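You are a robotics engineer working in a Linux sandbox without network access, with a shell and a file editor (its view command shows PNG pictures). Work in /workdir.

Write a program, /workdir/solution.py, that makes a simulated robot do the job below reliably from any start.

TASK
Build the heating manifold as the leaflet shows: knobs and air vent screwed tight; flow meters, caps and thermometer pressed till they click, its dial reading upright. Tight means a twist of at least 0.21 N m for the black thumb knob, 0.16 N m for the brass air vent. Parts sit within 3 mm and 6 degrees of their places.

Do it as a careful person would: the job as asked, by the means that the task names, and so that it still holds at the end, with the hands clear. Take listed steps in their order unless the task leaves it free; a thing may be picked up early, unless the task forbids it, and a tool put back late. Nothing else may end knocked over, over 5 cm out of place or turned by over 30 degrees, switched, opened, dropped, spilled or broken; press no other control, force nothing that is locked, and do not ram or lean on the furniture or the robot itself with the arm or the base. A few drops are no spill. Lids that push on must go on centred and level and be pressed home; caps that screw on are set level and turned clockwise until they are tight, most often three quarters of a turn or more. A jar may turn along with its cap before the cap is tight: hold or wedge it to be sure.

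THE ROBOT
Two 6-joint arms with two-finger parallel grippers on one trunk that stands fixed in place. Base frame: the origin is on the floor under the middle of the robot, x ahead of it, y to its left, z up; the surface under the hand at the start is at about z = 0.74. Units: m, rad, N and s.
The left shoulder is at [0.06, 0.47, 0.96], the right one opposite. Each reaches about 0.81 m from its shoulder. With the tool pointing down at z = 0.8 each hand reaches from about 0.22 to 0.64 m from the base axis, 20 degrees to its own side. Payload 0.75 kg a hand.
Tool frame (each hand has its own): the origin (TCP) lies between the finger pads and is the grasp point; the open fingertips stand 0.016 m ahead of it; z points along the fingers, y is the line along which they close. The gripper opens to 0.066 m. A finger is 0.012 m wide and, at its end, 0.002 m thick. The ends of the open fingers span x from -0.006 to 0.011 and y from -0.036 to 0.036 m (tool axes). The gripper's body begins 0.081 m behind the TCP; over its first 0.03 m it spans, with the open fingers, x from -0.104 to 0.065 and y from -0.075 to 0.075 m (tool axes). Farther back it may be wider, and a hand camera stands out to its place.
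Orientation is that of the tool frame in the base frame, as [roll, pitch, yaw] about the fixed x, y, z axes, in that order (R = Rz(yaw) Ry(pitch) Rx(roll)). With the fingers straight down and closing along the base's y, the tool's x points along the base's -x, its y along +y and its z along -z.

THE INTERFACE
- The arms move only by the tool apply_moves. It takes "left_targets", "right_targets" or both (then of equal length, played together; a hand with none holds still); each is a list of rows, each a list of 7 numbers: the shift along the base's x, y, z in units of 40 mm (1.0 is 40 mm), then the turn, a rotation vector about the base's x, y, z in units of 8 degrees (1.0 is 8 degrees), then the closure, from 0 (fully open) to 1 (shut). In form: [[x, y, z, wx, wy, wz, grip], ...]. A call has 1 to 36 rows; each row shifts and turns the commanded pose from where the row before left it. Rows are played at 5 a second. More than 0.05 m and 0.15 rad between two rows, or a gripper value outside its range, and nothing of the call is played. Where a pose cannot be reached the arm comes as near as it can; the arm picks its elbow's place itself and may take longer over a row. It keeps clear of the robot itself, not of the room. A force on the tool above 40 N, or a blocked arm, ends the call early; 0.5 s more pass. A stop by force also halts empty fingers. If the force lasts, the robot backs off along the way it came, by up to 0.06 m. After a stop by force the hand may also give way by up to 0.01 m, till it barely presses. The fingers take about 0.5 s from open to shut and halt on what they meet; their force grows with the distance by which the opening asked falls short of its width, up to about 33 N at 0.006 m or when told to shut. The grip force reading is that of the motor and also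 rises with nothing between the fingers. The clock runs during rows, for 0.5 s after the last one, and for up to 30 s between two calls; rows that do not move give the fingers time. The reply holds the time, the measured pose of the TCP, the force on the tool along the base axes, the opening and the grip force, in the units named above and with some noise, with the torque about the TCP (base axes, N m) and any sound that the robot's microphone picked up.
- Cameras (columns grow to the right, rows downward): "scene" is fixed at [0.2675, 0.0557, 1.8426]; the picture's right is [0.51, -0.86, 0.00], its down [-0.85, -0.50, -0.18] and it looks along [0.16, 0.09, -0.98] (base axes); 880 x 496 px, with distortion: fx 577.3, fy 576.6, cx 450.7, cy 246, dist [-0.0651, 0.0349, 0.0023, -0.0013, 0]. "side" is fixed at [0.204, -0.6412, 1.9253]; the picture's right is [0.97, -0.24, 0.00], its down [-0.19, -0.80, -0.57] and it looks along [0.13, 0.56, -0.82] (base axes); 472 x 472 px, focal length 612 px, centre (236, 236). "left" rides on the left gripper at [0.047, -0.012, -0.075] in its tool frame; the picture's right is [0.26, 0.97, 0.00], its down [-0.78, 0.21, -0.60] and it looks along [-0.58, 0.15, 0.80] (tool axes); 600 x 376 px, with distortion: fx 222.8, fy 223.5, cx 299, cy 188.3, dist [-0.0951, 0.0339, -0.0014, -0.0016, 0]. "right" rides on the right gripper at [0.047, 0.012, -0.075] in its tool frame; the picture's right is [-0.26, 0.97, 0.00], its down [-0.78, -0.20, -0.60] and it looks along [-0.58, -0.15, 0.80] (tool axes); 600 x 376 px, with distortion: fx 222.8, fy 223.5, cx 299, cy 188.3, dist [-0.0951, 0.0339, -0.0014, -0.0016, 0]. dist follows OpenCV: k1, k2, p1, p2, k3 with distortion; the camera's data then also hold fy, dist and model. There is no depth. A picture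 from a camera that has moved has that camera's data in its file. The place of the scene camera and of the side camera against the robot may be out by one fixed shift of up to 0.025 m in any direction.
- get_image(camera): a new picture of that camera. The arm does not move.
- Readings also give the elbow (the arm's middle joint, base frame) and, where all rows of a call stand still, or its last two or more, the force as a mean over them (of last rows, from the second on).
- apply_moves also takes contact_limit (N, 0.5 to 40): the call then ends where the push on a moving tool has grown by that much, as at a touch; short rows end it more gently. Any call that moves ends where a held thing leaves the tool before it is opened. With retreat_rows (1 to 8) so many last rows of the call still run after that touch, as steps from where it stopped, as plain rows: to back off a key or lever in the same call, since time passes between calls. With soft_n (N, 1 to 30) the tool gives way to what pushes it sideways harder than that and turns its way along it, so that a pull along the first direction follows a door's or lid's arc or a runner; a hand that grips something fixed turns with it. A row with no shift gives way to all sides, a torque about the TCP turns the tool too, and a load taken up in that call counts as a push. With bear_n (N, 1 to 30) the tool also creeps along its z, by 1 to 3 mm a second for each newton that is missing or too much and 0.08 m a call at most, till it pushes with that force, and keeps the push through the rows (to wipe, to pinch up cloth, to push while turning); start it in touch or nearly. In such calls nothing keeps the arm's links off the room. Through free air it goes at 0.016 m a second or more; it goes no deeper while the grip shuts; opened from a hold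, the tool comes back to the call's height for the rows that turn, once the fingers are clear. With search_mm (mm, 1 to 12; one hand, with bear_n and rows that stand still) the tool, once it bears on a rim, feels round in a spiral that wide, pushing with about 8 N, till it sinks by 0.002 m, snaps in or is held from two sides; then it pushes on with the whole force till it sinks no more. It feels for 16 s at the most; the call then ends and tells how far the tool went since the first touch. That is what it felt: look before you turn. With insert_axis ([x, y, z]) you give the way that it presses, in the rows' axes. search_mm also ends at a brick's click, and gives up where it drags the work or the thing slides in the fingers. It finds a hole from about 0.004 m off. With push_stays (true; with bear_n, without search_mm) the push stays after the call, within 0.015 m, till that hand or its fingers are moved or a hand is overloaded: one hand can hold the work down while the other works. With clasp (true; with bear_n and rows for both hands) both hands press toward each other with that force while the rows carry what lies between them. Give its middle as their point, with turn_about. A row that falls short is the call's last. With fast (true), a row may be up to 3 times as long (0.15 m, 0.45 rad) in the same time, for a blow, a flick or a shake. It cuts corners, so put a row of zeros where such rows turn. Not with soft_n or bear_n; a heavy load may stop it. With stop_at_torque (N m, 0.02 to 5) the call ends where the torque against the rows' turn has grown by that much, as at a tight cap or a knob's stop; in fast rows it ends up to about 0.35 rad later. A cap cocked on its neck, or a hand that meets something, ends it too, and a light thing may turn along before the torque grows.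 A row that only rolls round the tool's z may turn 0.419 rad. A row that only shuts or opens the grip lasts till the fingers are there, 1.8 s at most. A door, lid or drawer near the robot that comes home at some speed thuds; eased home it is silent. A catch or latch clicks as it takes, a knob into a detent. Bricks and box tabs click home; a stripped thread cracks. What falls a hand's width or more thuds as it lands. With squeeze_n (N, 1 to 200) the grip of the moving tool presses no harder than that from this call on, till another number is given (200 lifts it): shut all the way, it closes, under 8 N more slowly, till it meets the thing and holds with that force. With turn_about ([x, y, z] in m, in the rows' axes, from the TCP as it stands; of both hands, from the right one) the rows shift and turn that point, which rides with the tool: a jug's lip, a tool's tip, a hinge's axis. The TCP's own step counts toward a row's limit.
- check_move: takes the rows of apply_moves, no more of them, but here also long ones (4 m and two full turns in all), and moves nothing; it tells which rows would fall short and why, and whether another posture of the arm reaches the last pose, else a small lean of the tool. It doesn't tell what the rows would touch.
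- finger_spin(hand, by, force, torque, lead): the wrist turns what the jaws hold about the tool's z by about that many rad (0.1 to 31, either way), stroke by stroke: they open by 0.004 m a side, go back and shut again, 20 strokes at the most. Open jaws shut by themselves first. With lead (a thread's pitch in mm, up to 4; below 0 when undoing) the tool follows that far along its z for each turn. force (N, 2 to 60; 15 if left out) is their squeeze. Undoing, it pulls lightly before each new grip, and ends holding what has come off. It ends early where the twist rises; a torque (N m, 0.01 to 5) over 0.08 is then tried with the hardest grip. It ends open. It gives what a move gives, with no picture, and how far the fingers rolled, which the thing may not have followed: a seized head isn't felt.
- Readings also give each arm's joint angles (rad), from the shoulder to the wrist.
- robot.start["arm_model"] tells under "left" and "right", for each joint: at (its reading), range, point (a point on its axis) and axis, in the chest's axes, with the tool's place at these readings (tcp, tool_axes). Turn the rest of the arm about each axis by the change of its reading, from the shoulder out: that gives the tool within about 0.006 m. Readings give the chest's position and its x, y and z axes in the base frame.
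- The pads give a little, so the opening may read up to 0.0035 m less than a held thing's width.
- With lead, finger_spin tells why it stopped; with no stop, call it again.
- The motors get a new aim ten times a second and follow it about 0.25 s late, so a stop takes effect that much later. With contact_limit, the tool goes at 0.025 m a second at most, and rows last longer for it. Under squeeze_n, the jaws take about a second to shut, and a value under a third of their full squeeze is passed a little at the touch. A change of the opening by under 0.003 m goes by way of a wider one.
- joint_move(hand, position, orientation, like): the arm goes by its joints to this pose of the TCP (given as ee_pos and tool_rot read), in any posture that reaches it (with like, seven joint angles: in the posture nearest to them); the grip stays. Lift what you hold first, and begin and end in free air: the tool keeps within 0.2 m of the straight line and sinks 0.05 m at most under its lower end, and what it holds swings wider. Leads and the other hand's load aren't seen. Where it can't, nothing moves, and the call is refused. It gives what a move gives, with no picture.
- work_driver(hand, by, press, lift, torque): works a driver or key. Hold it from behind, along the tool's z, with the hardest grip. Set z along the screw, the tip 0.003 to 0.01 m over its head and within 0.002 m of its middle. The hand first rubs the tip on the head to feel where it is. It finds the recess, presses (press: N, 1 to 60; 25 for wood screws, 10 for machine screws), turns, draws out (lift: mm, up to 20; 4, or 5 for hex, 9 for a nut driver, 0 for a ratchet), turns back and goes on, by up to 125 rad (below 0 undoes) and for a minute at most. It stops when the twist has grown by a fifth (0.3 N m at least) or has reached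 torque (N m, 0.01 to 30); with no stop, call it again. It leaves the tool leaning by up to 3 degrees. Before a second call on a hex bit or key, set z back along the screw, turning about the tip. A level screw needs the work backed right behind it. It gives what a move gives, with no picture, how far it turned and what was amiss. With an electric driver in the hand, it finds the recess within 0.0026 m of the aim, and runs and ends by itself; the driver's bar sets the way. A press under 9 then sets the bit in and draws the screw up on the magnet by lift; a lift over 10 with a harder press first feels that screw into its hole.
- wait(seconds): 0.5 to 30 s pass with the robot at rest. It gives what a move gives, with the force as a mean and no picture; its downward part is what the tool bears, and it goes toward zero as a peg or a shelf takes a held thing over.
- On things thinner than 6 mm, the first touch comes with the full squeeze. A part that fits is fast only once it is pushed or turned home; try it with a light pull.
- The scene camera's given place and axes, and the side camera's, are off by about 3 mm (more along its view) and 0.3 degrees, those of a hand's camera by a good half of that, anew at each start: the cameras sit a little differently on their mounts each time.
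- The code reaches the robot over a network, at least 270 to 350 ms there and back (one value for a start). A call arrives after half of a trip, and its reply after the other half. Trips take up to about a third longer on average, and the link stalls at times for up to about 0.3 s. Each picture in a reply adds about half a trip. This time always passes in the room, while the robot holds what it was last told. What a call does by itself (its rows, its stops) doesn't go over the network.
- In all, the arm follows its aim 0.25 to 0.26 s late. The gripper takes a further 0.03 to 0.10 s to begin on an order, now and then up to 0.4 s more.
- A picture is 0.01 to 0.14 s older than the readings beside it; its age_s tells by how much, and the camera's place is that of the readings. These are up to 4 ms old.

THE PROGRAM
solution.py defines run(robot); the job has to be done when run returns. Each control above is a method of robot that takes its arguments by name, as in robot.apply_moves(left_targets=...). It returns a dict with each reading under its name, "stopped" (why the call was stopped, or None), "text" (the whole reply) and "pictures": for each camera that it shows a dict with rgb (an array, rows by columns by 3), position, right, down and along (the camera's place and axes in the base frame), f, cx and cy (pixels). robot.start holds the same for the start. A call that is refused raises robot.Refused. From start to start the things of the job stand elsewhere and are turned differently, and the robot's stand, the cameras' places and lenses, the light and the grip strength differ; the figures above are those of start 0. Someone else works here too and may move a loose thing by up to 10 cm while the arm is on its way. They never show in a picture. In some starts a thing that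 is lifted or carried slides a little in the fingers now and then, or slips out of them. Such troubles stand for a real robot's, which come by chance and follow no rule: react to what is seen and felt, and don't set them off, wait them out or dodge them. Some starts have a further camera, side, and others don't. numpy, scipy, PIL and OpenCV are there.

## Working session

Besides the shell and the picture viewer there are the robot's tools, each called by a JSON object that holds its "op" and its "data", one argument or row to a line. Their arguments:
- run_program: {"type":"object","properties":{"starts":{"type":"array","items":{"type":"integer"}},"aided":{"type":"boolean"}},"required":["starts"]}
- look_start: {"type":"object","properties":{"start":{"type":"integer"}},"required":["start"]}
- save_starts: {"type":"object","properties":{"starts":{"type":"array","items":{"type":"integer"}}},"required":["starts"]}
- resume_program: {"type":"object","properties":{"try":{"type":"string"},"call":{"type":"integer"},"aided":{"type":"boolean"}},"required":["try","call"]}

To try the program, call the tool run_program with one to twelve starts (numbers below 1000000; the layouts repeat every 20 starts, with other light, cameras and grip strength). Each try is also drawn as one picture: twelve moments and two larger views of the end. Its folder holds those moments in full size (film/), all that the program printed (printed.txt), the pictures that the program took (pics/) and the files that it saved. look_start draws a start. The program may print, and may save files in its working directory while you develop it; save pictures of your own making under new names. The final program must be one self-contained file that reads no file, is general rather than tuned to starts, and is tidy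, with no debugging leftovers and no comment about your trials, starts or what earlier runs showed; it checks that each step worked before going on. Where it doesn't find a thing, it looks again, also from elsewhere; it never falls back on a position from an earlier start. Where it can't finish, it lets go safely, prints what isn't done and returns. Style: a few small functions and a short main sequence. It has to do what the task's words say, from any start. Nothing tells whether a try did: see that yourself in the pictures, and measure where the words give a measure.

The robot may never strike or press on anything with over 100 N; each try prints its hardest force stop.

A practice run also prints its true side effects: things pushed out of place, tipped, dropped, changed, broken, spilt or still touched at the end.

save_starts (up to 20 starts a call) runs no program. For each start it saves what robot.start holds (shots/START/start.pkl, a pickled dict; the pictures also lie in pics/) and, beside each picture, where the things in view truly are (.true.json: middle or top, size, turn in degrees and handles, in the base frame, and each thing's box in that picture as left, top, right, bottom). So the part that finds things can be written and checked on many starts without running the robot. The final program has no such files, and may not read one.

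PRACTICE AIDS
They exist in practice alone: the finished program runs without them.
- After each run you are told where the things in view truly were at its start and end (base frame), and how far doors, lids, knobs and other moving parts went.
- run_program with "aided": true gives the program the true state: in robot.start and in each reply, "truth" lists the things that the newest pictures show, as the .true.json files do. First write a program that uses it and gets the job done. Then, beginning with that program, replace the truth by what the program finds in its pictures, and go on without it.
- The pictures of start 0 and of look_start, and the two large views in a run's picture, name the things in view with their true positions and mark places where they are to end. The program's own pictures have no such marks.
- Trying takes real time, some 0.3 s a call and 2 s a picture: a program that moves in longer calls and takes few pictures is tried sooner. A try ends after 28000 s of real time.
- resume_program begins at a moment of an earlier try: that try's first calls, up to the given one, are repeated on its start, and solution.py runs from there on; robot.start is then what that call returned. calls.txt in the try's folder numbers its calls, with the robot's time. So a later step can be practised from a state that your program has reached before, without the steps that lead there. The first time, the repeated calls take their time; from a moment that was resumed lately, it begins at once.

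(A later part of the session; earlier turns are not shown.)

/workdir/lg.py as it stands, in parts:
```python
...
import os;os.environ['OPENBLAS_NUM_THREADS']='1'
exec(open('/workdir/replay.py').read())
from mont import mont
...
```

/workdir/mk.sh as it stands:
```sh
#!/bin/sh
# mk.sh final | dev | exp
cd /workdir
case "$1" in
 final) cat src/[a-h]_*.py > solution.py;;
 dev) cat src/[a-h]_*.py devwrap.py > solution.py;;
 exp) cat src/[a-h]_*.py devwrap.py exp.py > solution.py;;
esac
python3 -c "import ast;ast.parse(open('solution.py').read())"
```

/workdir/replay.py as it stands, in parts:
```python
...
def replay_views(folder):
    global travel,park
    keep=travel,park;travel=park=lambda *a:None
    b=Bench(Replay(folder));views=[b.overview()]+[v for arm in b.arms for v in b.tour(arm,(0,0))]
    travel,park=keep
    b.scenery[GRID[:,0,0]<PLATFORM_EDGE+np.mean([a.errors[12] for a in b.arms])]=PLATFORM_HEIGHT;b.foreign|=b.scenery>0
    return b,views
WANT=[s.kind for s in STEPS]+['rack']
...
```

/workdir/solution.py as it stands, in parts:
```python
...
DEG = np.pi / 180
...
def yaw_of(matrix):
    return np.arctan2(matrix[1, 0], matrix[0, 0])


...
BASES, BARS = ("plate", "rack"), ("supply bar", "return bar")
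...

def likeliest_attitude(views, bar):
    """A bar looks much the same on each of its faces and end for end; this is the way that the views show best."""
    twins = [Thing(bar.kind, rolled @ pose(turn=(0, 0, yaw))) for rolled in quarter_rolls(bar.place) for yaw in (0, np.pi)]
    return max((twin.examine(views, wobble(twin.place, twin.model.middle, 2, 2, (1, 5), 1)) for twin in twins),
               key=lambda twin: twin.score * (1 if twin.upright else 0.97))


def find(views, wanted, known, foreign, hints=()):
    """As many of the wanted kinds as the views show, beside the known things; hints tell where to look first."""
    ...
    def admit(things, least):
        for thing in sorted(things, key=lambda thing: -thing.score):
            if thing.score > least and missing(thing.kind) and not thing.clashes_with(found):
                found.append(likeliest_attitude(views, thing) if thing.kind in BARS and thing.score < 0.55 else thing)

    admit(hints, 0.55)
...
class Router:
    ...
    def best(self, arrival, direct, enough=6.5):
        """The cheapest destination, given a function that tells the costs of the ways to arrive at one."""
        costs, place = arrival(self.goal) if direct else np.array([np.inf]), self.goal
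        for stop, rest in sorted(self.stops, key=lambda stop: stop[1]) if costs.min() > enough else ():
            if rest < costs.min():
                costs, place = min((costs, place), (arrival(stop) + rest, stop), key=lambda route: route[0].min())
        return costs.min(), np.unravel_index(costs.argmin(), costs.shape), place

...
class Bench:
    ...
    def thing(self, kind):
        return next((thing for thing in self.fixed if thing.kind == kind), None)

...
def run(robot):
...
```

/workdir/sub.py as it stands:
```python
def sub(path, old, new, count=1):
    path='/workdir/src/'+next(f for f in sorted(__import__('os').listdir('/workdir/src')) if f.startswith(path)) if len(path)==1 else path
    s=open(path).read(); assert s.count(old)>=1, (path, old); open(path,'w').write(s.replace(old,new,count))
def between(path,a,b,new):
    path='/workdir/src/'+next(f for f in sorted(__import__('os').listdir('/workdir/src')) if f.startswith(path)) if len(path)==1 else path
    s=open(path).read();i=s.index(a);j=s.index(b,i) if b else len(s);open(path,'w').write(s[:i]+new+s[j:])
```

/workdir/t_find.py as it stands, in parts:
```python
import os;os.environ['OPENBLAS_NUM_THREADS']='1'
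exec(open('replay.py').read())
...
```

```bash
cd /workdir && cat > /tmp/ed.py <<'EOF'
exec(open('sub.py').read())
sub('e','''def likeliest_attitude(views, bar):
    """A bar looks much the same on each of its faces and end for end; this is the way that the views show best."""
''','''def likeliest_attitude(views, bar, untouched):
    """A bar looks much the same on each of its faces and end for end; this is the way that the views show best.

    One that no hand has touched counts as rolled only if the views clearly show that.
    """
''')
sub('e','(1 if twin.upright else 0.97)','(1 if twin.upright else 0.85 if untouched else 0.97)')
sub('e','''                found.append(likeliest_attitude(views, thing) if thing.kind in BARS and thing.score < 0.55 else thing)
''','''                doubtful = thing.kind in BARS and thing.score < 0.55
                found.append(likeliest_attitude(views, thing, not hints) if doubtful else thing)
''')
EOF
python3 /tmp/ed.py && sh mk.sh final && grep -n "likeliest_attitude" solution.py | cut -c1-120; cat core.py | head -3; cat > t_att.py <<'EOF'
import os,sys;os.environ['OPENBLAS_NUM_THREADS']='1'
exec(open('/workdir/replay.py').read());cv2.setNumThreads(1)
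for n in sys.argv[1:]:
    b,V=replay_views('/workdir/runs/045_start'+n);F=find(V,WANT,b.fixed,b.foreign,[])
    print(n,len(F),'of',len(WANT),' '.join('%s up %.1f yaw %.0f;'%(t.kind,t.place[2,2],(yaw_of(t.place)/DEG+90)%360-180) for t in sorted(F,key=lambda t:t.kind)[::-1] if t.kind in BARS),flush=True)
EOF
(timeout 200 python3 t_att.py 314 301 302 306 308 & timeout 200 python3 t_att.py 310 312 315 317 319; wait) 2>&1 | tail -12 | sort; python3 -c "
import cv2
a=cv2.imread('shots/314/pics/000_right.png');cv2.imwrite('v/s314.png',cv2.resize(a,None,fx=1.7,fy=1.7,interpolation=cv2.INTER_CUBIC))"
```

```text
1030:def likeliest_attitude(views, bar, untouched):
1051:                found.append(likeliest_attitude(views, thing, not hints) if doubtful else thing)
import glob
exec(''.join(open(f).read() for f in sorted(glob.glob('/workdir/src/[a-h]_*.py'))))
from dev import camR,save,start,truth,Rot,pickle
        ~~~~~~~~~~~~^^^^^^^^^^^^^^^^^^^^^^^^^^^^^
    b,V=replay_views('/workdir/runs/045_start'+n);F=find(V,WANT,b.fixed,b.foreign,[])
  File "/workdir/t_att.py", line 4, in <module>
  File "<string>", line 1451, in __init__
  File "<string>", line 16, in replay_views
  File "<string>", line 510, in __init__
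  File "<string>", line 510, in __init__
  File "<string>", line 627, in __init__
314 21 of 21 supply bar up 1.0 yaw -90; return bar up 1.0 yaw -102;
Traceback (most recent call last):
TypeError: 'NoneType' object is not subscriptable
TypeError: 'NoneType' object is not subscriptable
```

View /workdir/v/s314.png

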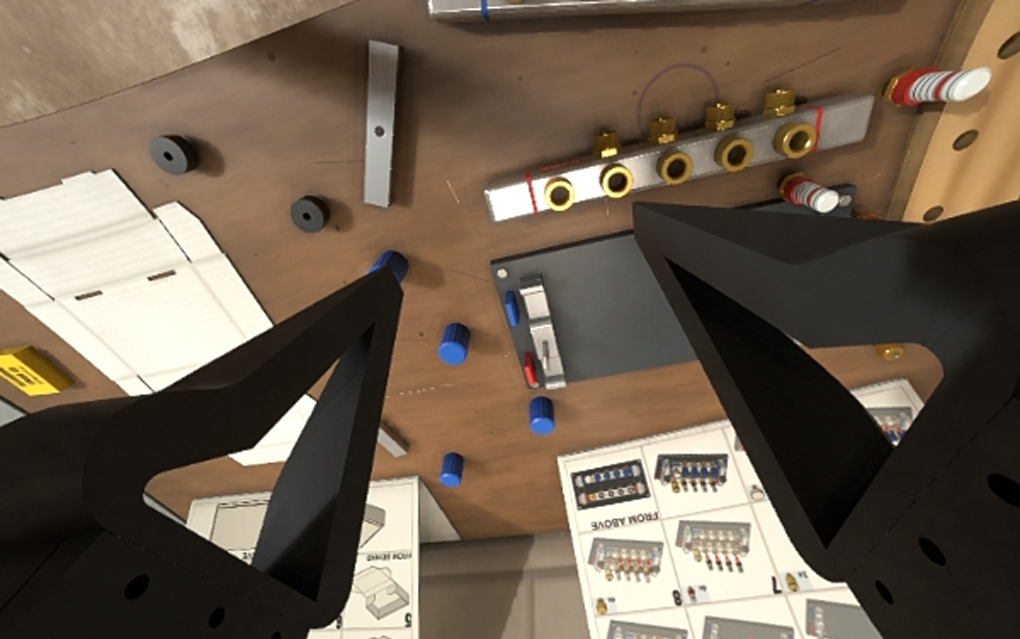

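```bash
cd /workdir && (timeout 70 python3 t_att.py 312 & timeout 70 python3 t_att.py 302; wait) 2>&1 | tail -4; cat src/[a-h]_*.py | cmp - solution.py && python3 -c "import solution; print('imports, run defined:', callable(solution.run))"; grep -c "open(\|pickle\|Spy\|SAMPLE" solution.py; diff keep/solution_045.py solution.py | grep -c '^[<>]'; cp solution.py keep/solution_046.py
```

```text
312 21 of 21 supply bar up 1.0 yaw -93; return bar up 1.0 yaw -90;
302 21 of 21 supply bar up 1.0 yaw -91; return bar up 1.0 yaw -94;
imports, run defined: True
0
12
```

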